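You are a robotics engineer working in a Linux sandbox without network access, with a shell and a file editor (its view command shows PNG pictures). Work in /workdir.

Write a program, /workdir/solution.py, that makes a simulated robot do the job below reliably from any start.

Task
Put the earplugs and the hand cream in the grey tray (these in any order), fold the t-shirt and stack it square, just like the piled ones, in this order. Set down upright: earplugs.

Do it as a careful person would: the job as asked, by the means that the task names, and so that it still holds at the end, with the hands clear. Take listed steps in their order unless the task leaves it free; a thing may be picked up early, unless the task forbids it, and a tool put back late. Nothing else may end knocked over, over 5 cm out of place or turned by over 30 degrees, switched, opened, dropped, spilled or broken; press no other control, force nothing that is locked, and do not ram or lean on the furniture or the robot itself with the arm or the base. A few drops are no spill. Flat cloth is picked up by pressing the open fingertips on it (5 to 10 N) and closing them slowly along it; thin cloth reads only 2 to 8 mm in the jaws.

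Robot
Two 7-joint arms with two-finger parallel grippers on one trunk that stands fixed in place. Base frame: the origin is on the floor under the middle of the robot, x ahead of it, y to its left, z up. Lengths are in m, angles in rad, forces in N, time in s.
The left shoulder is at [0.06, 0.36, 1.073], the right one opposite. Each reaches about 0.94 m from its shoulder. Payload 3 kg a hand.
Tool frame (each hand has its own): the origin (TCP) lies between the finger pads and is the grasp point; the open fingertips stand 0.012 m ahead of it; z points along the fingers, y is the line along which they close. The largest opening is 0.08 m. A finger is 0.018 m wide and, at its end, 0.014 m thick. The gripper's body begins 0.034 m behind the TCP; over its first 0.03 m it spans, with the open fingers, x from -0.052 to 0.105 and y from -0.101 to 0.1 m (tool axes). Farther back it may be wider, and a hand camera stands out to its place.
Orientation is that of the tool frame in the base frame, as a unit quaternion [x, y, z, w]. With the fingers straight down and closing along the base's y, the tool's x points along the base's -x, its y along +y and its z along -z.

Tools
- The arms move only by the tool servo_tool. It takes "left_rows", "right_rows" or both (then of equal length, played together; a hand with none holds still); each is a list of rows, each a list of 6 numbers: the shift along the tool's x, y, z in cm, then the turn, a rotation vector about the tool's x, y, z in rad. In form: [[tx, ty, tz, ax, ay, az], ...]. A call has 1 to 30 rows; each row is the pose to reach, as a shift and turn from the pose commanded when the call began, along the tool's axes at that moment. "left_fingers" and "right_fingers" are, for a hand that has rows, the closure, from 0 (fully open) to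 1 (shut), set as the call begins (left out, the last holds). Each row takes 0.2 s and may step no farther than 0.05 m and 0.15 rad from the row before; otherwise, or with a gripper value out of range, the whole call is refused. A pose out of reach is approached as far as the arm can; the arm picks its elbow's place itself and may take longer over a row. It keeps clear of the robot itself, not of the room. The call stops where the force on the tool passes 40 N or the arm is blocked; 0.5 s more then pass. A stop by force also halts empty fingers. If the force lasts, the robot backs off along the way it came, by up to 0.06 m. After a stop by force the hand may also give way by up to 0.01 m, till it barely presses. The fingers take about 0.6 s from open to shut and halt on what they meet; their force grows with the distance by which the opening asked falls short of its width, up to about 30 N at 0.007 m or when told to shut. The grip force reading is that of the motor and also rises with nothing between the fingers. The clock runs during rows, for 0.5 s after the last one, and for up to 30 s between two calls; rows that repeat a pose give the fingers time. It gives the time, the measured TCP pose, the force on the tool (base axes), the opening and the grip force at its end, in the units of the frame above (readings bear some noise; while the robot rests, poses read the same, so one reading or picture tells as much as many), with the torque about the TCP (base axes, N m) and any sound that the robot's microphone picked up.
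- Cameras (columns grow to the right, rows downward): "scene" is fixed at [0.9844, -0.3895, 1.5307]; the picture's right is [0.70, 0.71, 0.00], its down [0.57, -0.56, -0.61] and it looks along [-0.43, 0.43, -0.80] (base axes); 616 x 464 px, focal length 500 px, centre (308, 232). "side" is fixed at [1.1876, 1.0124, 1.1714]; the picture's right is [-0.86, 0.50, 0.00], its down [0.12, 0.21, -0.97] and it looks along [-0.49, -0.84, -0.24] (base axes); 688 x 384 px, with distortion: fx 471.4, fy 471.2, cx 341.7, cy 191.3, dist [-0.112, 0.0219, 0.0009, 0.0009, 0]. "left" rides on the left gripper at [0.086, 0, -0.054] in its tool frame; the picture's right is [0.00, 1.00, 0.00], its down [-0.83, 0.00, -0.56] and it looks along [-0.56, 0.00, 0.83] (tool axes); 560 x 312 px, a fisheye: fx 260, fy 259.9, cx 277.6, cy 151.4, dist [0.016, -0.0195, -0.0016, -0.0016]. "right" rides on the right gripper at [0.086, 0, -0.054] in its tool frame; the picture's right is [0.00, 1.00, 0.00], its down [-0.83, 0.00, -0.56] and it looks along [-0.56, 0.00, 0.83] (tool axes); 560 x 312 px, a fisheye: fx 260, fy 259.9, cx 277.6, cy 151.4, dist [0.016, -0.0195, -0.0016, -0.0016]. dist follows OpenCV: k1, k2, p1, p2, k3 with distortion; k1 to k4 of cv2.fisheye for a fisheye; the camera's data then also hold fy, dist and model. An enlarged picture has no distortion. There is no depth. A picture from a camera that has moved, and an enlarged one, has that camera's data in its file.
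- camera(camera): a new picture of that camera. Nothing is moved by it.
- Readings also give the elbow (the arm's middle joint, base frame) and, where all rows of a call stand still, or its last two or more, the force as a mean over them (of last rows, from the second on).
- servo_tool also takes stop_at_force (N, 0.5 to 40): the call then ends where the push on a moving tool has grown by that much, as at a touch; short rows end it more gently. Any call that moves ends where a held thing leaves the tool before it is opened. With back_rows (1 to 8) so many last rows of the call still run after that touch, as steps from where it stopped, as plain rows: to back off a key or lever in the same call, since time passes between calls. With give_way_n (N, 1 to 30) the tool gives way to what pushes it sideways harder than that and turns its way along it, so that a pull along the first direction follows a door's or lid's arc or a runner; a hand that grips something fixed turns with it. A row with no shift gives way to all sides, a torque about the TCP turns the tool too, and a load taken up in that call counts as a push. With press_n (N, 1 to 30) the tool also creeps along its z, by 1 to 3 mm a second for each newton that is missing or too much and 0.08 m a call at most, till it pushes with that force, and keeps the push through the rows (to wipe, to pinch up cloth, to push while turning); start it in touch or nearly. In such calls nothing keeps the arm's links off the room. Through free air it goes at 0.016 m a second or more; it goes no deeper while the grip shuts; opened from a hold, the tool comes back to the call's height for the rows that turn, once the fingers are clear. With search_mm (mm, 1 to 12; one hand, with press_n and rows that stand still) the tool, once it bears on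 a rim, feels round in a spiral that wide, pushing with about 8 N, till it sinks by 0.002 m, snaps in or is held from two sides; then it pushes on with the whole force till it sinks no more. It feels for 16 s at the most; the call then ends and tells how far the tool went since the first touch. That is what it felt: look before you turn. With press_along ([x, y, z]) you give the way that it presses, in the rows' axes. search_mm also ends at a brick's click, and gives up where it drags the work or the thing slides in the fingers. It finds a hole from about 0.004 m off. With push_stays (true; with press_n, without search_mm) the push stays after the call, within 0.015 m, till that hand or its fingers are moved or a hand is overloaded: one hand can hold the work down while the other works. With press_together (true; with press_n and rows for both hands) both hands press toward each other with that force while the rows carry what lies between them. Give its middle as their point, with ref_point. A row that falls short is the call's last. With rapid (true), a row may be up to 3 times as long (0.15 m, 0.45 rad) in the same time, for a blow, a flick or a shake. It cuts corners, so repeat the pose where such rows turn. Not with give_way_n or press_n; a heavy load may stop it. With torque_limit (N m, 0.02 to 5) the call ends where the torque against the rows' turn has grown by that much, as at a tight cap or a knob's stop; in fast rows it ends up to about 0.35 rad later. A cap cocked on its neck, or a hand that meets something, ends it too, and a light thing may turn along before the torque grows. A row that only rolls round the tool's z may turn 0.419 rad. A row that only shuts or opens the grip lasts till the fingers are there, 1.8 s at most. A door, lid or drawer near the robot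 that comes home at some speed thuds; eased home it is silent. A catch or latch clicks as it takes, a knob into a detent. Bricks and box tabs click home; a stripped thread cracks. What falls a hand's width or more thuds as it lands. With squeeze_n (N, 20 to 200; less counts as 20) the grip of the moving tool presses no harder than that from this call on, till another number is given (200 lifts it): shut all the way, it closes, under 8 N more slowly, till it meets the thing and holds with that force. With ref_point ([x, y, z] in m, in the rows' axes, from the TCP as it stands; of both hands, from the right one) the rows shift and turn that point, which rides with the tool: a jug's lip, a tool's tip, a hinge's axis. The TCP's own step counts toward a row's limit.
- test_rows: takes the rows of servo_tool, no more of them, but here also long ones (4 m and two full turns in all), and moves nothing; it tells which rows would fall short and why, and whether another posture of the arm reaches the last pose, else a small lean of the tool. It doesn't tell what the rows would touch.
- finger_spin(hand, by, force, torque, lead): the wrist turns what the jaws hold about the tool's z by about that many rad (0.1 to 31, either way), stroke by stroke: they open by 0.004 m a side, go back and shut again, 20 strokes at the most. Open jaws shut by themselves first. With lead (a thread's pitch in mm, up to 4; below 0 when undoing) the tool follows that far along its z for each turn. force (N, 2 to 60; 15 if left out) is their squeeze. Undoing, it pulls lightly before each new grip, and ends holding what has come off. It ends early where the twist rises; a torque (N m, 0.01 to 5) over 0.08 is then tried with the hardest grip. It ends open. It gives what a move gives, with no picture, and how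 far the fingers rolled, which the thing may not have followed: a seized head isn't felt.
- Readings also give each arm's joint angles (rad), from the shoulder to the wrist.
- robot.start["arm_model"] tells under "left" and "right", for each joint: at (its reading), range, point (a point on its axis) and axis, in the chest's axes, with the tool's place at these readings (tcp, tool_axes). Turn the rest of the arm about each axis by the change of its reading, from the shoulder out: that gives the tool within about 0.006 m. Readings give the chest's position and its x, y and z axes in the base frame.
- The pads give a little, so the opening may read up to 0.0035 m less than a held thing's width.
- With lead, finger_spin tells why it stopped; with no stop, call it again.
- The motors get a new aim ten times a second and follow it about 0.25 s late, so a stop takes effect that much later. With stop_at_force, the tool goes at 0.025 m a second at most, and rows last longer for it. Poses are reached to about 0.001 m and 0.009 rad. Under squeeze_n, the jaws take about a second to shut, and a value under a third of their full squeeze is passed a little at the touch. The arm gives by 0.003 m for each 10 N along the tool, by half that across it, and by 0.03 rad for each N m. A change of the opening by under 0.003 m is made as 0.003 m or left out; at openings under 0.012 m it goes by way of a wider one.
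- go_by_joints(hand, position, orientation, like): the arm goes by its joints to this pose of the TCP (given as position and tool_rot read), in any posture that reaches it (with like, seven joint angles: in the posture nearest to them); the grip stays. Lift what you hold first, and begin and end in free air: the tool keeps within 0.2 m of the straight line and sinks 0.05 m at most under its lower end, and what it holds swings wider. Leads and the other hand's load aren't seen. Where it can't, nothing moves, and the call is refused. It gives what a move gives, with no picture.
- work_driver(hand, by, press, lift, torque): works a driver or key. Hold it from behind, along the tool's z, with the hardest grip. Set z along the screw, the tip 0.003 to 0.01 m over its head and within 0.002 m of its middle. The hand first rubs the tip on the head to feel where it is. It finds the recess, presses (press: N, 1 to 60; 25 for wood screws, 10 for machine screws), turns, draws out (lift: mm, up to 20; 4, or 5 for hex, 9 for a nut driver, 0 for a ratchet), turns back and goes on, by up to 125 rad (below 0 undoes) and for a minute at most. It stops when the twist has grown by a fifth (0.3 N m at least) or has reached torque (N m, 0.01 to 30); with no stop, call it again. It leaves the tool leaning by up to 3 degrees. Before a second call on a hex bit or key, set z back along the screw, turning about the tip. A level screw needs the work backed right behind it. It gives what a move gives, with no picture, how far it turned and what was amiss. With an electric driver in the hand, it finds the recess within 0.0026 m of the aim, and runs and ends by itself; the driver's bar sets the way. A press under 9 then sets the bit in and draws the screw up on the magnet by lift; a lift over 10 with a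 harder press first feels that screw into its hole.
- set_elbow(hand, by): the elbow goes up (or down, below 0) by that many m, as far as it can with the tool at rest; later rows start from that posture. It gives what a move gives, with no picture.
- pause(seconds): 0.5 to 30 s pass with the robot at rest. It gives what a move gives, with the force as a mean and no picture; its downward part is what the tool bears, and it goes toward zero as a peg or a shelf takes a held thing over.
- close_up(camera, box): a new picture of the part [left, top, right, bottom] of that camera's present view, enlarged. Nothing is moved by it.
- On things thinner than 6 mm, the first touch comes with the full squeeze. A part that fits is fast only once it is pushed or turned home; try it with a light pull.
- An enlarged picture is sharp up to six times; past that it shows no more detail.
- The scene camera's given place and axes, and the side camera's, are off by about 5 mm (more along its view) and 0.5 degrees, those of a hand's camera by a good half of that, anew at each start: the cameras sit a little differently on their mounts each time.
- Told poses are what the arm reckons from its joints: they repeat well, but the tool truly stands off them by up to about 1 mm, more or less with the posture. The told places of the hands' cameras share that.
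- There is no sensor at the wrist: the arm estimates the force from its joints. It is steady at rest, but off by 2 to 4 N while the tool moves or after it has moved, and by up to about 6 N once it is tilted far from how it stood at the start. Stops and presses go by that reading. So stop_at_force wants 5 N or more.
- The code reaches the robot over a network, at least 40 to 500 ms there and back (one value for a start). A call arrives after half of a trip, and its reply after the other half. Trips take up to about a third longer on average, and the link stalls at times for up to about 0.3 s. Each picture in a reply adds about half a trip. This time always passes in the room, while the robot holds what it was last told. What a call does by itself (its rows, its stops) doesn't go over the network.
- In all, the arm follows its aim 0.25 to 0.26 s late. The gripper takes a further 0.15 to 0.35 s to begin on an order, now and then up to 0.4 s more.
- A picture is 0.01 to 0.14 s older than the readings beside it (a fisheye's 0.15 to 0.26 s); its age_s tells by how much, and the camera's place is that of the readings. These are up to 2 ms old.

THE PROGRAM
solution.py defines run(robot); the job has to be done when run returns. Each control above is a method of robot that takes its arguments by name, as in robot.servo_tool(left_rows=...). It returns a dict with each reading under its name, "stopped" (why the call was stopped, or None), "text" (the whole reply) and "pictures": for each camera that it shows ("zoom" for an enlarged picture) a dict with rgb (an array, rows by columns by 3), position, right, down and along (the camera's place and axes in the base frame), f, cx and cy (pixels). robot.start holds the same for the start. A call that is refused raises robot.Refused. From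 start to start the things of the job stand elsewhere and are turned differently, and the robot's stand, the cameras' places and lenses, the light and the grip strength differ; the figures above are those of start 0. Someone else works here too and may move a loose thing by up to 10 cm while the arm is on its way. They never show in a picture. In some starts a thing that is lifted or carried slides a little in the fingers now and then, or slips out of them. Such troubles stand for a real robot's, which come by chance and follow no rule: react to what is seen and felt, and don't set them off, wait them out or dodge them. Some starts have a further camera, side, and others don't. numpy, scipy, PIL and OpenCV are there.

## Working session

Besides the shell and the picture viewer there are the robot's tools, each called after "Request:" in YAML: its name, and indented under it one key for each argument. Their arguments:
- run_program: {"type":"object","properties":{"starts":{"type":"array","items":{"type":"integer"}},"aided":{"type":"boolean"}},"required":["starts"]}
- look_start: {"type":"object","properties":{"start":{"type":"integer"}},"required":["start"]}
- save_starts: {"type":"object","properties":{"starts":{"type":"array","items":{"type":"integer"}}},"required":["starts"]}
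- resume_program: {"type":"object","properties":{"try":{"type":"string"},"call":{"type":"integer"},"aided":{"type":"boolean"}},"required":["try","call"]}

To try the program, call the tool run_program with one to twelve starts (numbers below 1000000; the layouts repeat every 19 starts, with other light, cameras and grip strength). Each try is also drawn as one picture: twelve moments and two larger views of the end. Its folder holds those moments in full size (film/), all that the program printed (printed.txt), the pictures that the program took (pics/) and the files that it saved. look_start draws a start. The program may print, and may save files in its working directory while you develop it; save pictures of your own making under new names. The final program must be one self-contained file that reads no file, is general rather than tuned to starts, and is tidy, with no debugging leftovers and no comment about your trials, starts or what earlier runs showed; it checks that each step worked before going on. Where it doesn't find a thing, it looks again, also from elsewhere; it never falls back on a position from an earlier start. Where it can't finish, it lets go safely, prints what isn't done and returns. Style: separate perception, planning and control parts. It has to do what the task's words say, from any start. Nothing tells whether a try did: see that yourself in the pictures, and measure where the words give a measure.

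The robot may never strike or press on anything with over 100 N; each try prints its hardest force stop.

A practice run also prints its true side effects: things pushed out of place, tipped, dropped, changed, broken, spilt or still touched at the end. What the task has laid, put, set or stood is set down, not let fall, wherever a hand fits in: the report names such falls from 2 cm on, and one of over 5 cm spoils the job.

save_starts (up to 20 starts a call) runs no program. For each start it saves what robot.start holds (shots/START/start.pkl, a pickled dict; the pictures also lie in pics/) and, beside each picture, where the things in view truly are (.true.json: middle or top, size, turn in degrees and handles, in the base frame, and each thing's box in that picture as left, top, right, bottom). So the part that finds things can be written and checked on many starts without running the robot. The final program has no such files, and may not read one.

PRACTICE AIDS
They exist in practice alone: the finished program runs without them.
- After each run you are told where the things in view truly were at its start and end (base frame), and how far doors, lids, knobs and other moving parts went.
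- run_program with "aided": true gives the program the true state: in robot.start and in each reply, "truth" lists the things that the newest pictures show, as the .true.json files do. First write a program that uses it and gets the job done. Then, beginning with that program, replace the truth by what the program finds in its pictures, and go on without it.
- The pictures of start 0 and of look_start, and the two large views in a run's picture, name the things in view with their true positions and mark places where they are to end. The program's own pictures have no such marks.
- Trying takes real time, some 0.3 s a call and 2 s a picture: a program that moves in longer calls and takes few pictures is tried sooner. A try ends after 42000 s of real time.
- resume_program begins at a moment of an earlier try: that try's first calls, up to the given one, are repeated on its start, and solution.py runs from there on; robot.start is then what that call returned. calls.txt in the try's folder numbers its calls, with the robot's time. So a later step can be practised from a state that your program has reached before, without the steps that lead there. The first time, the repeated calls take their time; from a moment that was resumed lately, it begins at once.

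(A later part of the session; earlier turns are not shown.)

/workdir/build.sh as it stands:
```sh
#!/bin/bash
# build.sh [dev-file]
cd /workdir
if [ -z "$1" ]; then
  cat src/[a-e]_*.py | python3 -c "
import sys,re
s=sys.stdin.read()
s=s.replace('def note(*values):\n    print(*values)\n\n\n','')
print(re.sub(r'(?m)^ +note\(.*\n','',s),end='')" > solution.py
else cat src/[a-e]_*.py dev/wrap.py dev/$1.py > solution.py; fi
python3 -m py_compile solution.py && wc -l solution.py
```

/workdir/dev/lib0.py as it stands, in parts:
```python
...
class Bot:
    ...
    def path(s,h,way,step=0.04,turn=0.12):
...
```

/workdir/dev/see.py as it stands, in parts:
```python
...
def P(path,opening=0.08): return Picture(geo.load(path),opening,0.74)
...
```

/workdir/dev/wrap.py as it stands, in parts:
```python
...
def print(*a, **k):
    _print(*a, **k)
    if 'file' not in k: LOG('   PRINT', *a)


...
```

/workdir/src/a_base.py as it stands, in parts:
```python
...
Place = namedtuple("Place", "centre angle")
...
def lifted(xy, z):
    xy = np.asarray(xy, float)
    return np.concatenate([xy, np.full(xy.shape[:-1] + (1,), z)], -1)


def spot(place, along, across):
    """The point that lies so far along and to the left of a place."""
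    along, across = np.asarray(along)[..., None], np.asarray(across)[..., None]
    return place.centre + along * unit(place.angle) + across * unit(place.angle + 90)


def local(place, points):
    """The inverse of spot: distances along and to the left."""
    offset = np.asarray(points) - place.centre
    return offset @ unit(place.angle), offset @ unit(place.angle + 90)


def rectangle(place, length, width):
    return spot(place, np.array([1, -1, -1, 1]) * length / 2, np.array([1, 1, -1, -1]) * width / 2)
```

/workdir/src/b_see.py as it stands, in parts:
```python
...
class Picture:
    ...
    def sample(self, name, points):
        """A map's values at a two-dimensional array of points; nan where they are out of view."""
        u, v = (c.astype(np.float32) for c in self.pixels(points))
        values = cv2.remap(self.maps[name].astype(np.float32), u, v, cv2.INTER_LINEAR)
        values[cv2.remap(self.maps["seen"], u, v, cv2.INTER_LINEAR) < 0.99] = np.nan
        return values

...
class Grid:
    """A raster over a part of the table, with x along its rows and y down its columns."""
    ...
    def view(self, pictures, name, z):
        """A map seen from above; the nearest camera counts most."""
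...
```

```bash
cd /workdir; cat dev/mm.py; ls runs/071_start200 runs/071_start200/film; ls runs/071_start200/pics | tail -8; cat dev/pv.py; cat dev/cor.py
```

```text
#!/usr/bin/env python3
# mm.py run starts(comma) glob [a:b] : one row per start
import sys,glob,cv2,numpy as np,os
W=int(os.environ.get('W',300)); rows=[]; C=int(os.environ.get('C',99))
for s in sys.argv[2].split(','):
    fs=[f for f in sorted(glob.glob(f'/workdir/runs/{sys.argv[1]}_start{s}/{sys.argv[3] if "/" in sys.argv[3] else "pics/*"+sys.argv[3]+"*"}.png')) if '/000_' not in f]
    if len(sys.argv)>4: fs=eval(f'fs[{sys.argv[4]}]') if ':' in sys.argv[4] else [fs[int(k)] for k in sys.argv[4].split(',') if int(k)<len(fs)]
    ims=[]
    for f in fs:
        i=cv2.imread(f); i=cv2.resize(i,(W,int(i.shape[0]*W/i.shape[1])),interpolation=cv2.INTER_AREA if i.shape[1]>W else cv2.INTER_CUBIC)
        for col,t in(((0,0,0),3),((0,255,255),1)): cv2.putText(i,s+':'+os.path.basename(f)[:-4],(4,14),0,0.5,col,t)
        ims.append(i)
    rows+=[ims[k:k+C] for k in range(0,len(ims),C)]
n=max(map(len,rows)); out=[]
for r in rows:
    h=max(i.shape[0] for i in r); row=np.zeros((h,W*n,3),np.uint8)
    for j,i in enumerate(r): row[:i.shape[0],j*W:(j+1)*W]=i
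    out.append(row)
cv2.imwrite('/workdir/v/m.png',np.vstack(out)); print(np.vstack(out).shape)
runs/071_start200:
calls.txt
film
film.png
pics
printed.txt
solution.py

runs/071_start200/film:
00_0s.png
01_27s.png
02_46s.png
03_70s.png
04_99s.png
05_119s.png
06_151s.png
07_186s.png
08_240s.png
09_300s.png
10_353s.png
11_433s.png
210_left.json
210_left.png
212_right.json
212_right.png
220_right.json
220_right.png
225_right.json
225_right.png
#!/usr/bin/env python3
# pv.py RUN starts pattern[,z] index : views in the pile's true frame (collar up)
exec(open('/workdir/dev/see.py').read())
pat,z=(sys.argv[3]+',0.80').split(',')[:2]; z=float(z); res=float(os.environ.get('R',0.0011)); C=int(os.environ.get('C',4)); ims=[]
for rs in sys.argv[2].split(','):
    run,s=rs.split(':') if ':' in rs else (sys.argv[1],rs)
    al=list(calls(run,s,'')); pile=None; sel=[]
    for p,f,l,T,st in al:
        if 'pile' in T: pile=T['pile']
        if re.search(pat,l) and pile is not None: sel.append((p,f,l,T,pile))
    for k in sys.argv[4].split(','):
        if not -len(sel)<=int(k)<len(sel): ims.append(None); continue
        p,f,l,T,pile=sel[int(k)]; pl=Place(pile[:2],pile[3]+90)
        a=np.arange(0.235,-0.235,-res); b=np.arange(0.2,-0.2,-res); pts=spot(pl,a[:,None]+0*b,b[None]+0*a[:,None]); ch=[]
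        for c in range(3): p.maps['c']=p.maps['rgb'][...,c]; ch.append(np.nan_to_num(p.sample('c',lifted(pts,z))))
        im=np.stack(ch[::-1],-1).clip(0,255); im=np.ascontiguousarray((255*(im/255)**float(os.environ.get('G',0.9))).astype(np.uint8))
        px=lambda u,v:(int(round((0.2-v)/res)),int(round((0.235-u)/res)))
        cv2.rectangle(im,px(0.186,0.143),px(-0.186,-0.143),(0,200,255),1)
        cv2.rectangle(im,px(0.161,0.118),px(-0.161,-0.118),(0,120,255),1)
        cv2.line(im,px(0.235,0),px(0.15,0),(0,0,255),1); cv2.line(im,px(0.05,0),px(-0.05,0),(0,0,255),1)
        for kk,col in (('hem',(0,255,255)),('cuff',(255,0,255)),('neck',(0,255,0))):
            for q in T.get(kk,[]): cv2.circle(im,px(*local(pl,q[:2])),3,col,1)
        for col,t in(((0,0,0),3),((0,255,255),1)): cv2.putText(im,f'{s} {l.split()[0]}',(4,14),0,0.45,col,t)
        ims.append(im)
z0=np.zeros_like(next(i for i in ims if i is not None)); ims=[z0 if i is None else i for i in ims]; ims+=[z0]*(-len(ims)%C)
cv2.imwrite('/workdir/v/o.png',np.vstack([np.hstack(ims[k:k+C]) for k in range(0,len(ims),C)]))
#!/usr/bin/env python3
# cor.py RUN : true corners (pile frame, cm) after laying, plus the halved state
import sys,re,glob,numpy as np
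for run in sys.argv[1:]:
  A=[]
  for d in sorted(glob.glob(f'/workdir/runs/{run}_start*'),key=lambda d:int(d.split('start')[-1])):
    T=open(d+'/log.txt').read(); L=T.split('\n'); seen=None; row=None
    for i,l in enumerate(L):
        m=re.match(r'      T hem (\S+) (\S+) cuff (\S+) (\S+) neck (\S+) top (\S+) C (.*)',l)
        if m and eval(m[5])[1]<-0.3 and 0.79<float(m[6])<0.87 and eval(m[5])[2]>0.775:
            for k in L[max(0,i-4):i+5]:
                p=re.match(r'      T folded work t-shirt (\S+) (\S+)',k)
                if p and eval(p[1])[2]>0.76: seen=(np.array(eval(p[1]))[:2],np.radians(float(p[2])+90))
            if not seen: continue
            c,a=seen; R=np.array([[np.cos(a),np.sin(a)],[-np.sin(a),np.cos(a)]]); f=lambda t:R@(np.array(eval(t))[:2]-c)*100
            C=np.array([f(t) for t in m[7].split()]); C=[C[np.argmax(C@w)] for w in ([1,1],[1,-1],[-1,1],[-1,-1])]
            row=np.r_[np.ravel(C),f(m[5]),100*(float(m[6])-0.779)]
    if row is None: continue
    h=re.search(r'STATE fold_in_half.*?T hem (\S+) (\S+) cuff \S+ \S+ neck (\S+)',T,re.S); lg=re.search(r'# half (?:None|Place\(centre=array\(\[).*?Place\(centre=array\(\[([^,]*),',T)
    v=re.search(r'# variant (.*)',T); A.append(row)
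    fm=lambda r:'LT %5.1f,%5.1f RT %5.1f,%5.1f LB %5.1f,%5.1f RB %5.1f,%5.1f neck %4.1f,%+.1f h %.1f'%tuple(r)
    if not h: print(d.split('/')[-1],fm(row)); continue
    print(d.split('start')[-1],fm(row),'| hem',','.join(re.findall(r'# hem (0\.\d{1,3})',T)),'w %.0f'%(100*(eval(h[2])[1]-eval(h[1])[1])),'p-n %.1f'%(100*(float(lg[1])-eval(h[3])[0])),'|',v[1] if v else '')
  if len(A)>1: print('av',fm(np.mean(A,0))); print('sd',fm(np.std(A,0)))
```

View /workdir/runs/071_start200/film.png

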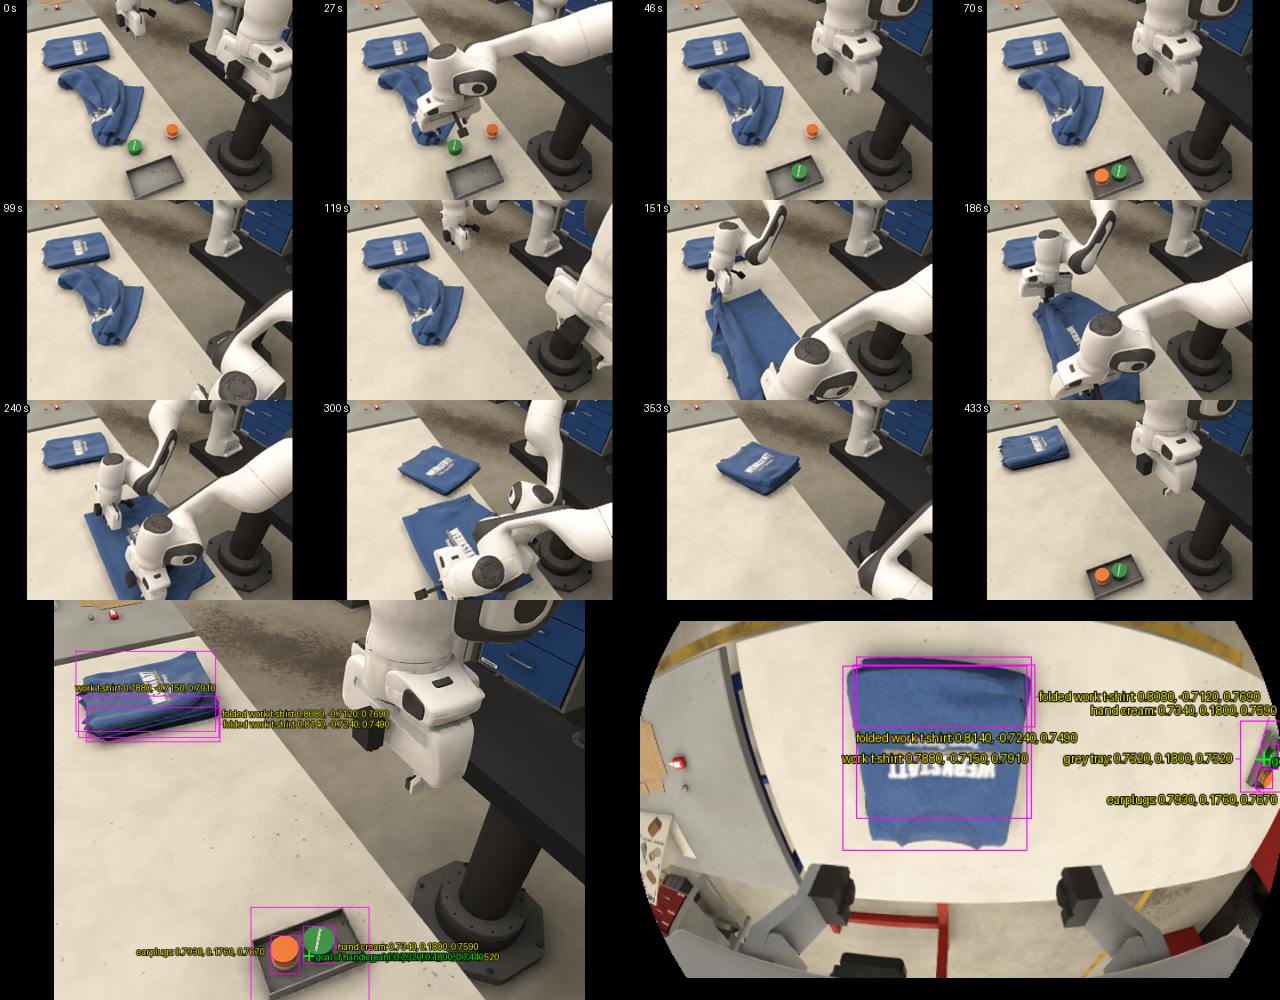

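```bash
cd /workdir && cat runs/071_start200/printed.txt | head; tail -4 runs/071_start200/calls.txt | cut -c1-200; cat dev/see.py | head -60
```

```text
183 427.8 s servo_tool
184 429.6 s servo_tool
185 432.9 s servo_tool
186 433.2 s camera
import sys,json,glob,os,time; sys.path.insert(0,'/workdir/dev')
import geo
for f in ('a_base','b_see'): exec(compile(open(f'/workdir/src/{f}.py').read(),f,'exec'))
np.set_printoptions(precision=3,suppress=True,linewidth=160)
def P(path,opening=0.08): return Picture(geo.load(path),opening,0.74)
def RP(run,s,n,opening=0.08): return P(sorted(glob.glob(f'/workdir/runs/{run}_start{s}/pics/{n}*.png'))[0][:-4],opening)
def truth(s):
    T={}
    for f in glob.glob(f'/workdir/shots/{s}/pics/*.true.json'):
        for t in json.load(open(f))['things']: T[t['name']]=t
    return T
ctr=lambda t:np.array(t.get('centre',t.get('top')))[:2]
import pickle
def SP(s,h):
    st=pickle.load(open(f'/workdir/shots/{s}/start.pkl','rb')); d=st['pictures'][h]; tool=Pose(np.array(st[h+'_position']),Rotation.from_quat(st[h+'_tool_rot']).as_matrix())
    sh=find_mount_shift(Picture(d,0.08,0.74),tool); return Picture(d,0.08,0.74,np.zeros(3) if sh is None else sh),sh
def note(*a): NOTES.append(a)
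NOTES=[]
import re
def calls(run,s,pat=''):
    """yield (picture path, log line, truth dict, state) for each camera call of a logged run"""
    d=f'/workdir/runs/{run}_start{s}'; pics=[f[:-4] for f in sorted(glob.glob(d+'/pics/*.png')) if '/000_' not in f]
    L=open(d+'/log.txt').read().split('\n'); out=[]; st={}; op={'l':0.08,'r':0.08}
    if not glob.glob(d+'/pics/000_*'): pics=pics[len(pics)-sum(bool(re.match(r'\[\d+\] \S+ (left|right|scene|side) ',l)) for l in L):]
    for l in L:
        if l.startswith('STATE') and not st: st=eval(l.split(' ',3)[3])
    for l in L:
        for h,o in re.findall(r'\| ([lr]) .*? o([\d.]+) g',l): op[h]=float(o)/1000
        m=re.match(r'\[\d+\] \S+ (left|right|scene|side) ',l)
        if m: out.append([pics[len(out)],l,{},m[1],op.get(m[1][0],0)])
        m=re.match(r'      T ([a-z ]+) ([-\d.,]+) \S+$',l)
        if m: out[-1][2][m[1]]=np.array(eval(m[2]))
        m=re.match(r'      T hem (\S+) (\S+) cuff (\S+) (\S+) neck (\S+)',l)
        if m: v=[np.array(eval(x)) for x in m.groups()]; out[-1][2].update(hem=v[:2],cuff=v[2:4],neck=v[4:])
        m=re.match(r'      T folded work t-shirt (\S+) (\S+)',l)
        if m and eval(m[1])[2]>0.76: out[-1][2]['pile']=np.array([*eval(m[1]),float(m[2])])
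    for f,l,T,h,o in out:
        if h in HANDS and re.search(pat,l): yield Picture(geo.load(f),o,0.74,st['mount_shift'][h]),os.path.basename(f),l,T,st
```

```bash
cd /workdir && cat > dev/fin.py <<'EOF'
#!/usr/bin/env python3
# fin.py RUN "start:px,py,yaw,nx,ny ..." : last picture in the pile's true frame (collar up), with measures
exec(open('/workdir/dev/see.py').read())
res=float(os.environ.get('R',0.0011)); C=int(os.environ.get('C',4)); ims=[]; z=float(os.environ.get('Z',0.795))
for item in sys.argv[2].split():
    s,v=item.split(':'); x,y,yaw,nx,ny=eval(v); pl=Place(np.array([x,y]),yaw+90)
    p=P(sorted(glob.glob(f'/workdir/runs/{sys.argv[1]}_start{s}/pics/*_right.png'))[-1][:-4])
    a=np.arange(0.235,-0.235,-res); b=np.arange(0.2,-0.2,-res); pts=spot(pl,a[:,None]+0*b,b[None]+0*a[:,None]); ch=[]
    for c in range(3): p.maps['c']=p.maps['rgb'][...,c]; ch.append(np.nan_to_num(p.sample('c',lifted(pts,z))))
    im=np.stack(ch[::-1],-1).clip(0,255); im=np.ascontiguousarray((255*(im/255)**0.85).astype(np.uint8))
    px=lambda u,v:(int(round((0.2-v)/res)),int(round((0.235-u)/res)))
    cv2.rectangle(im,px(0.1735+.025,0.1305+.025),px(-0.1735-.025,-0.1305-.025),(0,200,255),1)
    cv2.rectangle(im,px(0.1735,0.1305),px(-0.1735,-0.1305),(0,120,255),1)
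    cv2.line(im,px(0.235,0),px(0.15,0),(0,0,255),1)
    n=local(pl,[nx,ny]); cv2.circle(im,px(*n),3,(0,255,0),1)
    print(s,'neck along %.1f across %+.1f'%(100*n[0],100*n[1]))
    for col,t in(((0,0,0),3),((0,255,255),1)): cv2.putText(im,s,(4,14),0,0.45,col,t)
    ims.append(im)
ims+=[0*ims[0]]*(-len(ims)%C)
cv2.imwrite('/workdir/v/o.png',np.vstack([np.hstack(ims[k:k+C]) for k in range(0,len(ims),C)]))
EOF
python3 dev/fin.py 071 "200:.808,-.712,-93,.964,-.719 201:.834,-.652,-94,.982,-.67 202:.839,-.647,-90,1.005,-.653 203:.805,-.67,-103,.96,-.705 204:.818,-.734,-86,.949,-.74 205:.777,-.601,-84,.935,-.587 206:.821,-.668,-97,.983,-.687 207:.791,-.561,-95,.948,-.566 208:.768,-.712,-93,.921,-.72 209:.779,-.66,-89,.942,-.647 210:.849,-.585,-90,1.012,-.587 211:.788,-.665,-84,.945,-.649"
```

```text
200 neck along 15.6 across +0.1
201 neck along 14.9 across -0.8
202 neck along 16.6 across -0.6
203 neck along 15.9 across +0.1
204 neck along 13.0 across -1.5
205 neck along 15.9 across -0.3
206 neck along 16.3 across +0.1
207 neck along 15.7 across +0.9
208 neck along 15.3 across +0.0
209 neck along 16.3 across +1.0
210 neck along 16.3 across -0.2
211 neck along 15.8 across -0.0
```

View /workdir/v/o.png

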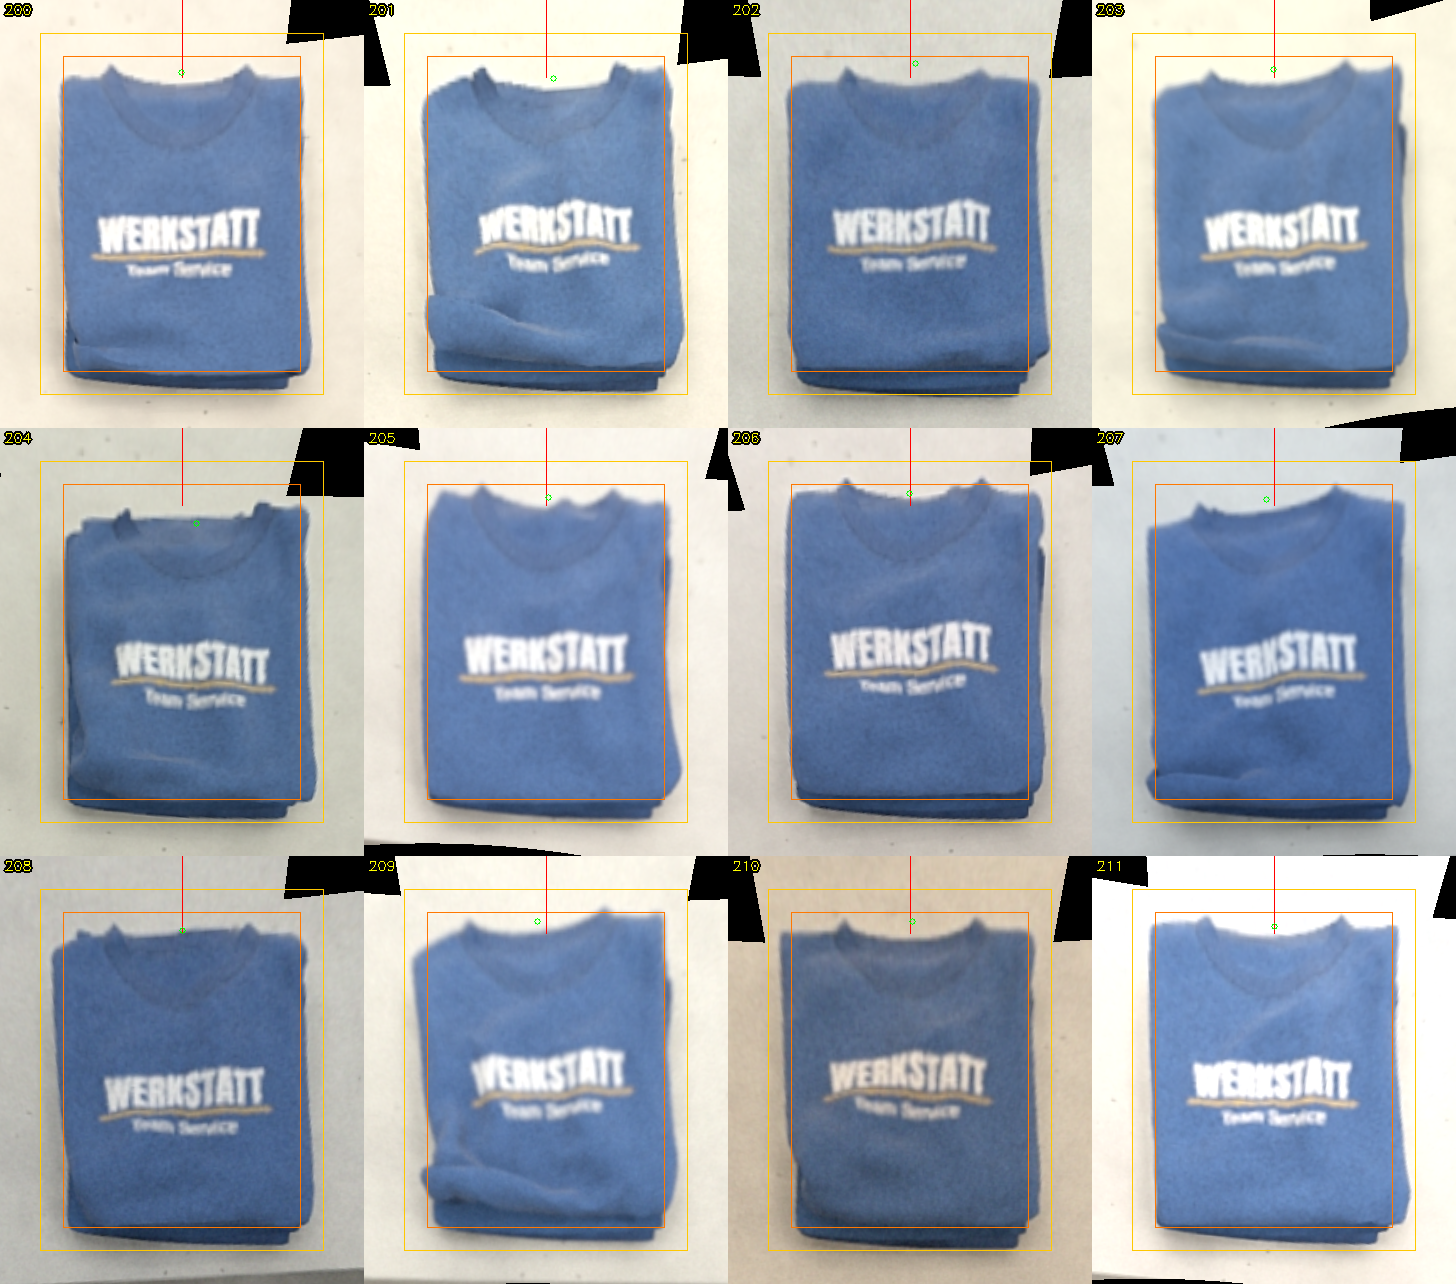

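```bash
cd /workdir && ls runs/071_start201/pics | grep png | tr '\n' ' '; echo; grep -c . runs/071_start201/calls.txt; grep -n camera runs/071_start201/calls.txt | tr '\n' ';'; cat dev/views.py | head -40; ls dev
```

```text
000_left.png 000_right.png 000_scene.png 000_side.png 002_left.png 003_right.png 005_left.png 006_left.png 015_right.png 018_left.png 020_left.png 022_left.png 025_left.png 027_left.png 038_left.png 041_left.png 043_left.png 054_left.png 057_left.png 073_left.png 075_left.png 078_right.png 080_right.png 099_left.png 100_right.png 114_left.png 115_right.png 125_left.png 126_right.png 131_left.png 132_right.png 146_left.png 147_right.png 150_right.png 159_right.png 167_right.png 197_right.png 199_left.png 212_left.png 214_left.png 216_right.png 223_right.png 228_right.png 
191
2:2 2.8 s camera;3:3 3.0 s camera;5:5 4.1 s camera;6:6 4.3 s camera;13:13 16.6 s camera;15:15 19.2 s camera;17:17 20.8 s camera;19:19 24.0 s camera;21:21 25.4 s camera;23:23 26.6 s camera;32:32 42.4 s camera;34:34 44.4 s camera;36:36 45.6 s camera;45:45 62.1 s camera;47:47 63.3 s camera;58:58 99.7 s camera;60:60 100.8 s camera;62:62 104.4 s camera;64:64 105.8 s camera;79:79 140.6 s camera;80:80 140.7 s camera;91:91 170.6 s camera;92:92 170.8 s camera;100:100 194.9 s camera;101:101 195.0 s camera;105:105 206.8 s camera;106:106 206.9 s camera;118:118 227.8 s camera;119:119 227.9 s camera;122:122 234.2 s camera;130:130 248.2 s camera;137:137 257.1 s camera;163:163 315.1 s camera;165:165 317.8 s camera;176:176 354.2 s camera;178:178 355.4 s camera;180:180 356.8 s camera;186:186 384.1 s camera;191:191 397.3 s camera;#!/usr/bin/env python3
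# views.py RUN starts pattern[,z] [slice] : top-down views of the pictures whose log line matches; pairs of left/right are merged
exec(open('/workdir/dev/see.py').read())
xr=eval(os.environ.get('X','0.48,1.08')); yr=eval(os.environ.get('Y','-0.4,0.45')); res=float(os.environ.get('R',0.002)); C=int(os.environ.get('C',0))
pat,z=(sys.argv[3]+',0.745').split(',')[:2]; z=float(z); rows=[]
def render(ps,xr,yr):
    g=Grid(xr,yr,res); ch=[]
    for k in range(3):
        for p in ps: p.maps['c']=p.maps['rgb'][...,k]
        ch.append(np.nan_to_num(g.view(ps,'c',z)))
    im=np.stack(ch[::-1],-1).clip(0,255); im=255*(im/255)**float(os.environ.get('G',0.8))
    im=np.ascontiguousarray(im.astype(np.uint8).transpose(1,0,2)[::-1,::-1])
    px=lambda x,y:(int(round(im.shape[1]-1-(y-yr[0])/res)),int(round(im.shape[0]-1-(x-xr[0])/res)))
    for x in np.arange(np.ceil(xr[0]*10),xr[1]*10)/10:
        for y in np.arange(np.ceil(yr[0]*10),yr[1]*10)/10: cv2.drawMarker(im,px(x,y),(0,0,255),cv2.MARKER_CROSS,5)
        cv2.putText(im,f'{x:.1f}',(0,px(x,0)[1]),0,0.35,(0,0,255),1)
    for y in np.arange(np.ceil(yr[0]*10),yr[1]*10)/10: cv2.putText(im,f'{y:.1f}',(px(0,y)[0]-10,im.shape[0]-2),0,0.35,(0,0,255),1)
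    return im,px
for rs in sys.argv[2].split(','):
    run,s=rs.split(':') if ':' in rs else (sys.argv[1],rs)
    groups=[]; last=None
    for p,f,l,T,st in calls(run,s,pat):
        n=int(l[1:l.index(']')])
        if last==n-1 and len(groups[-1][0])==1 and f.endswith('right') and groups[-1][1].endswith('left'): groups[-1][0].append(p); groups[-1][2]=groups[-1][2]|T
        else: groups.append([[p],f,T,n])
        last=n
    if len(sys.argv)>4: groups=eval(f'groups[{sys.argv[4]}]') if ':' in sys.argv[4] else [groups[int(k)] for k in sys.argv[4].split(',') if -len(groups)<=int(k)<len(groups)]
    row=[]
    for ps,f,T,n in groups:
        if os.environ.get('A'):
            c=ps[0].eye[:2]+[0.17,0]; c=T['pile'][:2] if 'pile' in T else c; a=float(os.environ['A']); xr=(c[0]-a,c[0]+a-1e-6); yr=(c[1]-a,c[1]+a-1e-6)
        im,px=render(ps,xr,yr)
        for k,col in (('hem',(0,255,255)),('cuff',(255,0,255)),('neck',(0,255,0))):
            for q in T.get(k,[]): cv2.circle(im,px(*q[:2]),3,col,1)
        if 'pile' in T and os.environ.get('A'):
            cv2.polylines(im,[np.array([px(*q) for q in rectangle(Place(T['pile'][:2],T['pile'][3]+90),0.372,0.286)])],True,(0,200,255),1)
        for col,t in(((0,0,0),3),((0,255,255),1)): cv2.putText(im,f'{s}:[{n}] {f[:3]}',(30,14),0,0.45,col,t)
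        row.append(im)
    rows.append(row)
if C: flat=sum(rows,[]); rows=[flat[k:k+C] for k in range(0,len(flat),C)]
base.txt
caps.py
cor.py
dry.py
dry2.py
dry3.py
e1.py
e10.py
e11.py
e12.py
e13.py
e14.py
e15.py
e16.py
e17.py
e18.py
e19.py
e2.py
e20.py
e21.py
e22.py
e3.py
e4.py
e5.py
e6.py
e7.py
e8.py
e9.py
ed.py
fin.py
geo.py
homes.pkl
lay.sh
len.py
lg.sh
lib0.py
m.py
mk.py
mm.py
mock.py
o.py
om.py
op.py
op2.py
op3.py
op4.py
op5.py
p.sh
pv.py
r_flap.py
r_full.py
r_grip.py
r_hang.py
r_hang2.py
r_jars.py
r_lay.py
r_pin.py
r_push.py
r_tip.py
r_tmp.py
r_var.py
r_virt.py
r_wipe.py
r_x.py
rl.sh
search.py
see.py
sh.sh
sz.py
tj.py
views.py
wrap.py
zz.py
```

```bash
cd /workdir && cat > dev/uv.py <<'EOF'
#!/usr/bin/env python3
# uv.py RUN starts pair-indices : top-down views of the left/right picture pairs of unaided runs
exec(open('/workdir/dev/see.py').read())
xr=eval(os.environ.get('X','0.48,0.98')); yr=eval(os.environ.get('Y','-0.33,0.42')); res=float(os.environ.get('R',0.0016)); C=int(os.environ.get('C',3)); ims=[]
for rs in sys.argv[2].split(','):
    run,s=rs.split(':') if ':' in rs else (sys.argv[1],rs)
    fs=[f[:-4] for f in sorted(glob.glob(f'/workdir/runs/{run}_start{s}/pics/*.png'))]; n=lambda f:int(os.path.basename(f)[:3])
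    pairs=[(a,b) for a,b in zip(fs,fs[1:]) if a.endswith('left') and b.endswith('right') and n(b)==n(a)+1 and n(a)>20]
    for k in sys.argv[3].split(','):
        ps=[P(f) for f in pairs[int(k)]]; g=Grid(xr,yr,res); ch=[]
        for c in range(3):
            for p in ps: p.maps['c']=p.maps['rgb'][...,c]
            ch.append(np.nan_to_num(g.view(ps,'c',0.75)))
        im=np.stack(ch[::-1],-1).clip(0,255); im=255*(im/255)**0.85
        im=np.ascontiguousarray(im.astype(np.uint8).transpose(1,0,2)[::-1,::-1])
        px=lambda x,y:(int(round(im.shape[1]-1-(y-yr[0])/res)),int(round(im.shape[0]-1-(x-xr[0])/res)))
        for x in np.arange(np.ceil(xr[0]*10),xr[1]*10)/10:
            for y in np.arange(np.ceil(yr[0]*10),yr[1]*10)/10: cv2.drawMarker(im,px(x,y),(0,0,255),cv2.MARKER_CROSS,4)
        for col,t in(((0,0,0),3),((0,255,255),1)): cv2.putText(im,f'{s}:{n(pairs[int(k)][0])} of {len(pairs)}',(4,14),0,0.45,col,t)
        ims.append(im)
ims+=[0*ims[0]]*(-len(ims)%C)
cv2.imwrite('/workdir/v/o.png',np.vstack([np.hstack(ims[k:k+C]) for k in range(0,len(ims),C)]))
EOF
python3 dev/uv.py 071 200,201,202,203,204,205,206,207,208,209,210,211 -1
```

```text
(no output)
```

View /workdir/v/o.png

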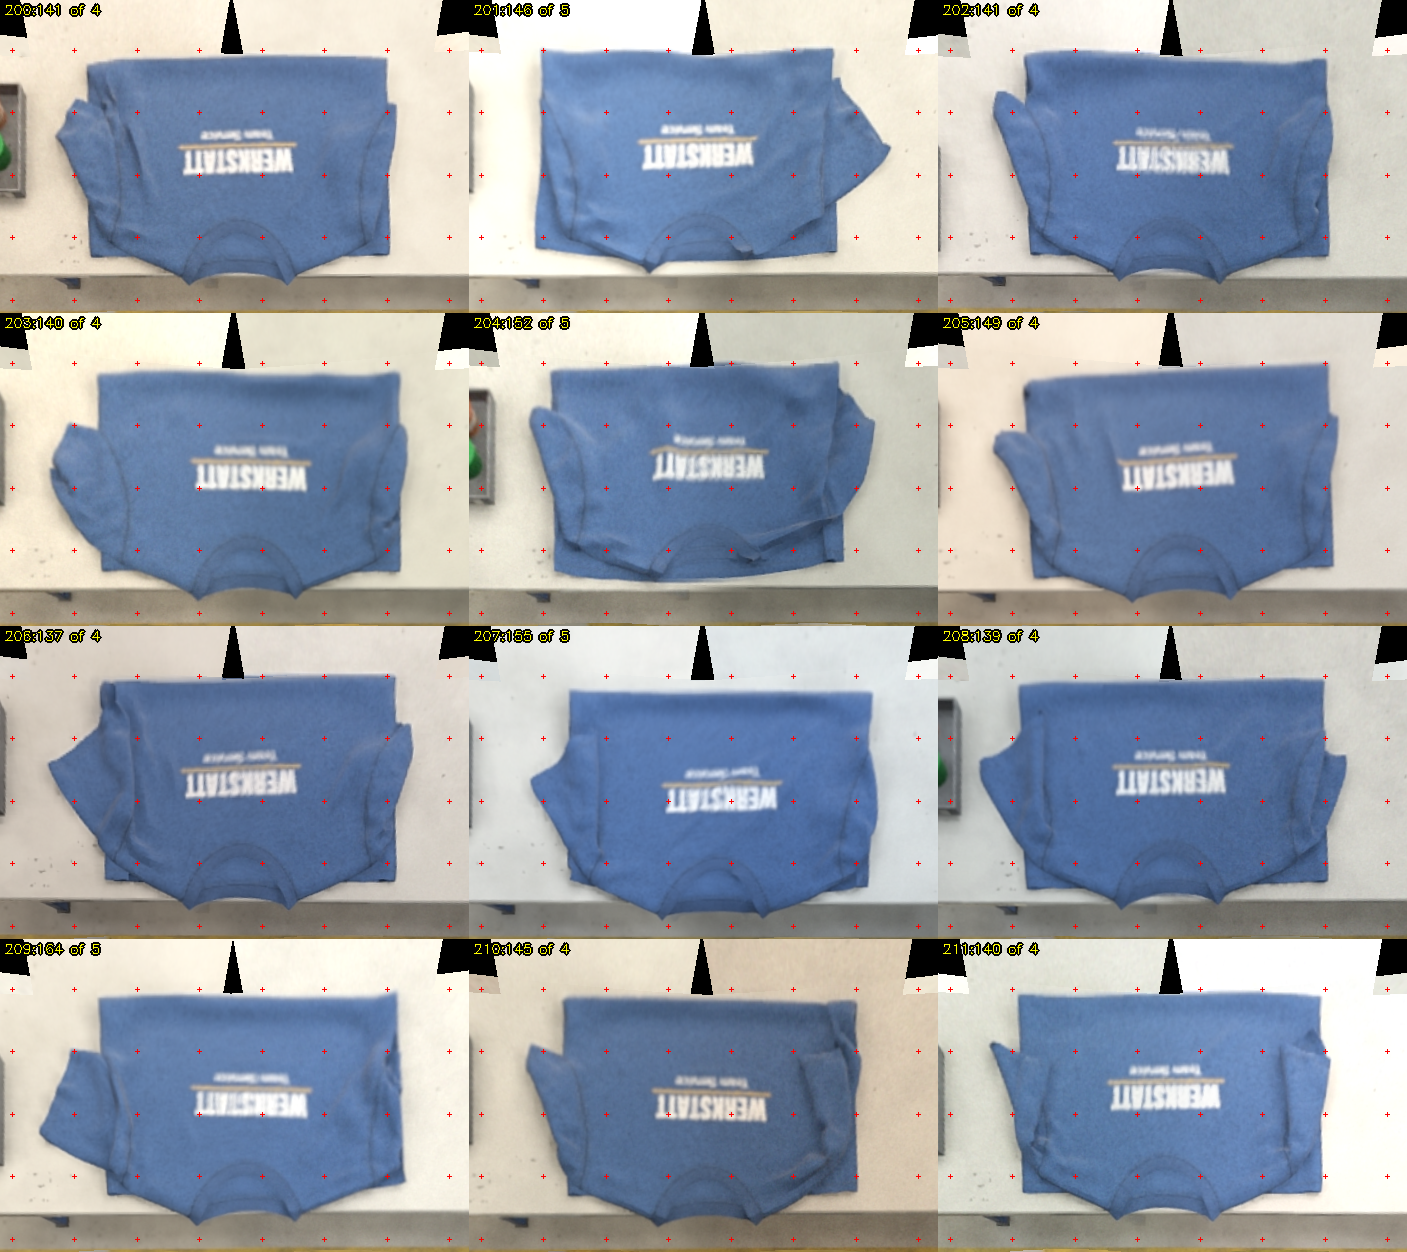

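```bash
cd /workdir && ls runs | sed 's/_start.*//' | sort | uniq -c | tail -22 | tr '\n' ' '; echo; python3 dev/cor.py 070 069 | cut -c1-130; cat dev/mk.py; cat dev/r_var.py dev/r_lay.py | head -120
```

```text
     12 050      12 051      12 052       1 053       1 054       1 055       1 056       8 057       1 058       1 059       1 060       1 061       1 062       1 063       1 064       1 065       1 066       1 067       1 068      12 069      12 070      12 071 
181 LT  14.1, 14.0 RT  15.4,-13.2 LB -16.0, 10.7 RB -17.3,-13.3 neck 16.2,+0.1 h 4.2 | hem 0.572 w 48 p-n 19.3 | 
182 LT  15.6, 13.1 RT  14.4,-13.6 LB -17.5, 11.9 RB -18.0,-12.4 neck 16.0,-0.2 h 3.7 | hem 0.597 w 48 p-n 19.4 | 
183 LT  14.3, 13.3 RT  12.7,-13.6 LB -16.7, 10.6 RB -18.8,-13.6 neck 14.9,-0.3 h 4.3 | hem 0.563 w 48 p-n 19.3 | 
185 LT  14.0, 13.5 RT  14.1,-14.1 LB -19.3, 11.9 RB -18.0,-12.7 neck 15.5,+0.2 h 3.6 | hem 0.61,0.592 w 49 p-n 18.6 | 
186 LT  13.8, 13.3 RT  15.3,-13.7 LB -15.9, 12.0 RB -17.4,-14.4 neck 15.7,-0.3 h 4.4 | hem 0.59 w 48 p-n 19.4 | 
187 LT  14.0, 13.8 RT  13.9,-14.3 LB -17.0, 11.5 RB -18.0,-12.5 neck 15.8,-0.5 h 4.1 | hem 0.599 w 48 p-n 18.7 | 
188 LT  12.8, 14.4 RT  15.1,-13.5 LB -18.1, 12.2 RB -17.1,-13.8 neck 15.7,+0.1 h 4.6 | hem 0.627,0.594 w 45 p-n 18.5 | 
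189 LT  13.9, 13.6 RT  14.6,-13.4 LB -17.0, 10.6 RB -17.5,-13.6 neck 15.3,+0.2 h 4.1 | hem 0.565 w 46 p-n 19.0 | 
190 LT  11.8, 14.0 RT  12.6,-13.4 LB -17.4, 11.0 RB -18.4,-14.1 neck 13.5,-0.1 h 4.6 | hem 0.5,0.5,0.595 w 46 p-n 18.3 | 
191 LT  13.9, 14.4 RT  14.1,-12.7 LB -17.5, 11.7 RB -16.9,-13.2 neck 15.1,+0.3 h 3.9 | hem 0.582 w 48 p-n 19.0 | 
192 LT  15.1, 12.0 RT  14.5,-13.2 LB -17.4, 11.6 RB -17.7,-13.3 neck 15.8,+0.2 h 4.2 | hem 0.637,0.611,0.588 w 46 p-n 18.6 | 
197 LT  14.0, 13.2 RT  14.3,-12.1 LB -14.7, 11.9 RB -18.3,-13.7 neck 15.1,-0.6 h 5.0 | hem 0.584 w 48 p-n 19.0 | 
av LT  13.9, 13.6 RT  14.2,-13.4 LB -17.0, 11.5 RB -17.8,-13.4 neck 15.4,-0.1 h 4.2
sd LT   0.9,  0.6 RT   0.8,  0.5 LB   1.1,  0.6 RB   0.5,  0.6 neck  0.7,+0.3 h 0.4
170 LT  13.1, 14.4 RT  14.1,-13.2 LB -16.5, 13.2 RB -17.5,-14.0 neck 14.7,-0.1 h 4.1 | hem 0.5,0.589 w 47 p-n 18.7 | 
171 LT  15.5, 13.1 RT  14.7,-15.8 LB -12.4, 12.1 RB -17.5,-13.9 neck 16.3,-3.7 h 4.8 | hem 0.594 w 48 p-n 18.7 | 
172 LT  13.1, 14.3 RT  14.1,-13.6 LB -17.9,  9.7 RB -16.8,-13.5 neck 15.0,+0.8 h 5.2 | hem 0.596 w 47 p-n 18.7 | 
173 LT  14.9, 13.9 RT  13.8,-15.1 LB -14.8, 11.5 RB -16.1,-14.1 neck 16.0,-1.3 h 4.6 | hem 0.562 w 43 p-n 18.8 | 
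174 LT  14.6, 13.8 RT  14.3,-14.0 LB -16.1, 12.0 RB -17.0,-13.4 neck 16.2,+0.6 h 4.4 | hem 0.583 w 49 p-n 19.4 | 
175 LT  14.5, 13.3 RT  14.6,-14.4 LB -16.9, 11.8 RB -17.9,-13.4 neck 15.9,+0.1 h 4.0 | hem 0.593 w 49 p-n 19.2 | 
176 LT  13.6, 14.1 RT  15.2,-13.3 LB -17.0, 10.9 RB -16.9,-14.1 neck 15.7,+0.9 h 4.0 | hem 0.552 w 48 p-n 19.2 | 
177 LT  13.4, 14.3 RT  14.2,-14.7 LB -16.6, 11.1 RB -17.3,-12.8 neck 15.9,-0.1 h 4.8 | hem 0.591 w 46 p-n 19.2 | 
178 LT  14.4, 15.2 RT  15.2,-15.0 LB -15.0, 12.3 RB -16.6,-14.4 neck 16.5,-1.9 h 4.3 | hem 0.633,0.605,0.588 w 48 p-n 18.8 | 
179 LT  13.8, 14.0 RT  13.6,-14.7 LB -17.8, 10.2 RB -17.1,-12.5 neck 15.2,-0.1 h 4.2 | hem 0.578 w 48 p-n 18.9 | 
180 LT  13.9, 13.5 RT  12.8,-15.2 LB -17.3, 11.4 RB -18.2,-13.2 neck 15.0,-0.9 h 4.0 | hem 0.581 w 48 p-n 19.0 | 
184 LT  14.6, 13.9 RT  15.0,-13.9 LB -18.3, 12.5 RB -17.2,-13.0 neck 16.0,+0.7 h 3.8 | hem 0.595 w 46 p-n 19.3 | 
av LT  14.1, 14.0 RT  14.3,-14.4 LB -16.4, 11.6 RB -17.2,-13.5 neck 15.7,-0.4 h 4.3
sd LT   0.7,  0.5 RT   0.7,  0.8 LB   1.6,  0.9 RB   0.5,  0.6 neck  0.6,+1.3 h 0.4
#!/usr/bin/env python3
# mk.py RUN START TAG devfile : build a resume program with the job's state as logged at TAG
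import sys,os
run,s,tag,f=sys.argv[1:5]
l=[l for l in open(f'/workdir/runs/{run}_start{s}/log.txt') if l.startswith(f'STATE {tag} ')][0]
print(l[:30])
open('/workdir/dev/r_tmp.py','w').write('STATE = '+l.split(' ',3)[3]+'\nARG = '+(sys.argv[5] if len(sys.argv)>5 else 'None')+'\n'+open(f'/workdir/dev/{f}.py').read())
os.system('/workdir/build.sh r_tmp')
import os as _os
def dev(robot):
    s = int(_os.getcwd().split('start')[-1]); v = [(0.06, 0.013), (0.05, 0.022), (0.07, 0.032)][s % 3]
    note('variant', v)
    inner = Arms.unpinch
    def run(arms, hands, opening, shift):
        t = [t for t in arms.robot.camera(camera='left')['truth'] if 'neck' in t]
        if t: note('FLAP', round(100 * (arms.pose('left').point[0] - t[0]['neck'][0]), 1))
        inner(arms, hands, v[0], (-v[1], 0, 0))
    Arms.unpinch = run
    hooks()
    _final_run(Spy(robot))
CAMS = {'168': {'scene': ([1.2646, -0.1788, 1.3802], [0.3002, 0.9539, 0.0], [0.5833, -0.1836, -0.7912], [-0.7547, 0.2375, -0.6115], 574.5, 308, 232, 616, 464),
        'side': ([0.0823, 0.6244, 1.2068], [-0.7069, -0.7073, 0.0], [-0.2679, 0.2677, -0.9255], [0.6546, -0.6543, -0.3787], 471.4, 341.7, 191.3, 688, 384)}}
def zoom(job, cam, point, half):
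    d = job.robot.start['pictures'].get(cam) or job.robot.camera(camera=cam)['pictures'][cam]
    job.robot.start['pictures'][cam] = d
    q = (np.array(point) - d['position']) @ np.array([d['right'], d['down'], d['along']]).T
    H, W = d['rgb'].shape[:2]
    u, v, r = d['cx'] + d['f'] * q[0] / q[2], d['cy'] + d['f'] * q[1] / q[2], d['f'] * half / q[2]
    r = min(r, W / 2 - 1, H / 1.5 - 1)
    u, v = np.clip(u, r, W - r), np.clip(v, 0.75 * r, H - 0.75 * r)
    job.robot.close_up(camera=cam, box=[int(u - r), int(v - 0.75 * r), int(u + r), int(v + 0.75 * r)])
def dev(robot):
    job = Job(Spy(robot)); restore(job, STATE); self = job
    robot.start.setdefault('pictures', {})
    keep(job, 'x')
    arms, z, pile = self.arms, self.bench.z, self.pile
    near, far = STATE['OUT']
    half_span = distance(near, far) / 2 + 0.003
    alongs = 0.021 - pile.length / 2 + np.array([0, 2 * half_span])
    def over_pile(tilt, *spots):
        return {hand: reaching(hand, spot(pile.place, along + (more[0] if more else 0), inward - pile.width / 2), z + self.pile_height + height,
                               pile.place.angle + yaw, tilt, 0.70)
                for hand, along, yaw, (inward, height, *more) in zip(HANDS, alongs, (0, 180), spots)}
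    for item in ARG:
        if item[0] == 'stroke': continue
        if item[0] == 'pic':
            for cam in item[3:] or ('scene', 'side'): zoom(job, cam, (*pile.place.centre, z + item[1]), item[2])
        else:
            arms.move(*(Swing(rows, pace, over_pile(*rest)) for rows, pace, *rest in item))
    arms.release(HANDS, 0.04, np.append(-0.02 * unit(pile.place.angle + 30), 0.08))
    self.pile_height += 0.022
    arms.move(Swing(9, "soft", {"left": pose((0.5, 0.2), z + 0.36), "right": pose((0.52, pile.place.centre[1]), z + 0.41)}),
              openings={hand: FULL_OPENING for hand in HANDS})
    zoom(job, 'scene', (*pile.place.centre, z + 0.05), 0.24)
    for _, across, opening, gap, a0, a1 in [i for i in ARG if i[0] == 'stroke']:
        place, top = self.pile.place, self.bench.z + self.pile_height
        first, last = (pose(spot(place, along, self.pile.width / 2 - across), top + FINGERTIP + gap, place.angle + 180) for along in (a0, a1))
        arms.move(*({"right": raised(first, g)} for g in (0.09, 0.04, 0.012, 0)), openings={"right": opening})
        arms.move({"right": last}, step=0.012)
        arms.rise(["right"], 0.09)
        job.lies_square()
        zoom(job, 'scene', (*pile.place.centre, z + 0.05), 0.24)
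    if ARG[-1][0] == 'stroke': return
    job.pat_crease()
    job.lies_square()
```

```bash
cd /workdir && R=0.0015 C=6 python3 dev/pv.py 070 181,182,183,185,186,187,188,189,190,191,192,197,069:170,069:172,069:173,069:174,069:175,069:176,069:177,069:179,069:180,069:184,069:171,069:178 "lies_square,0.80" 0; ls runs | grep 069
```

```text
069_start170
069_start171
069_start172
069_start173
069_start174
069_start175
069_start176
069_start177
069_start178
069_start179
069_start180
069_start184
```

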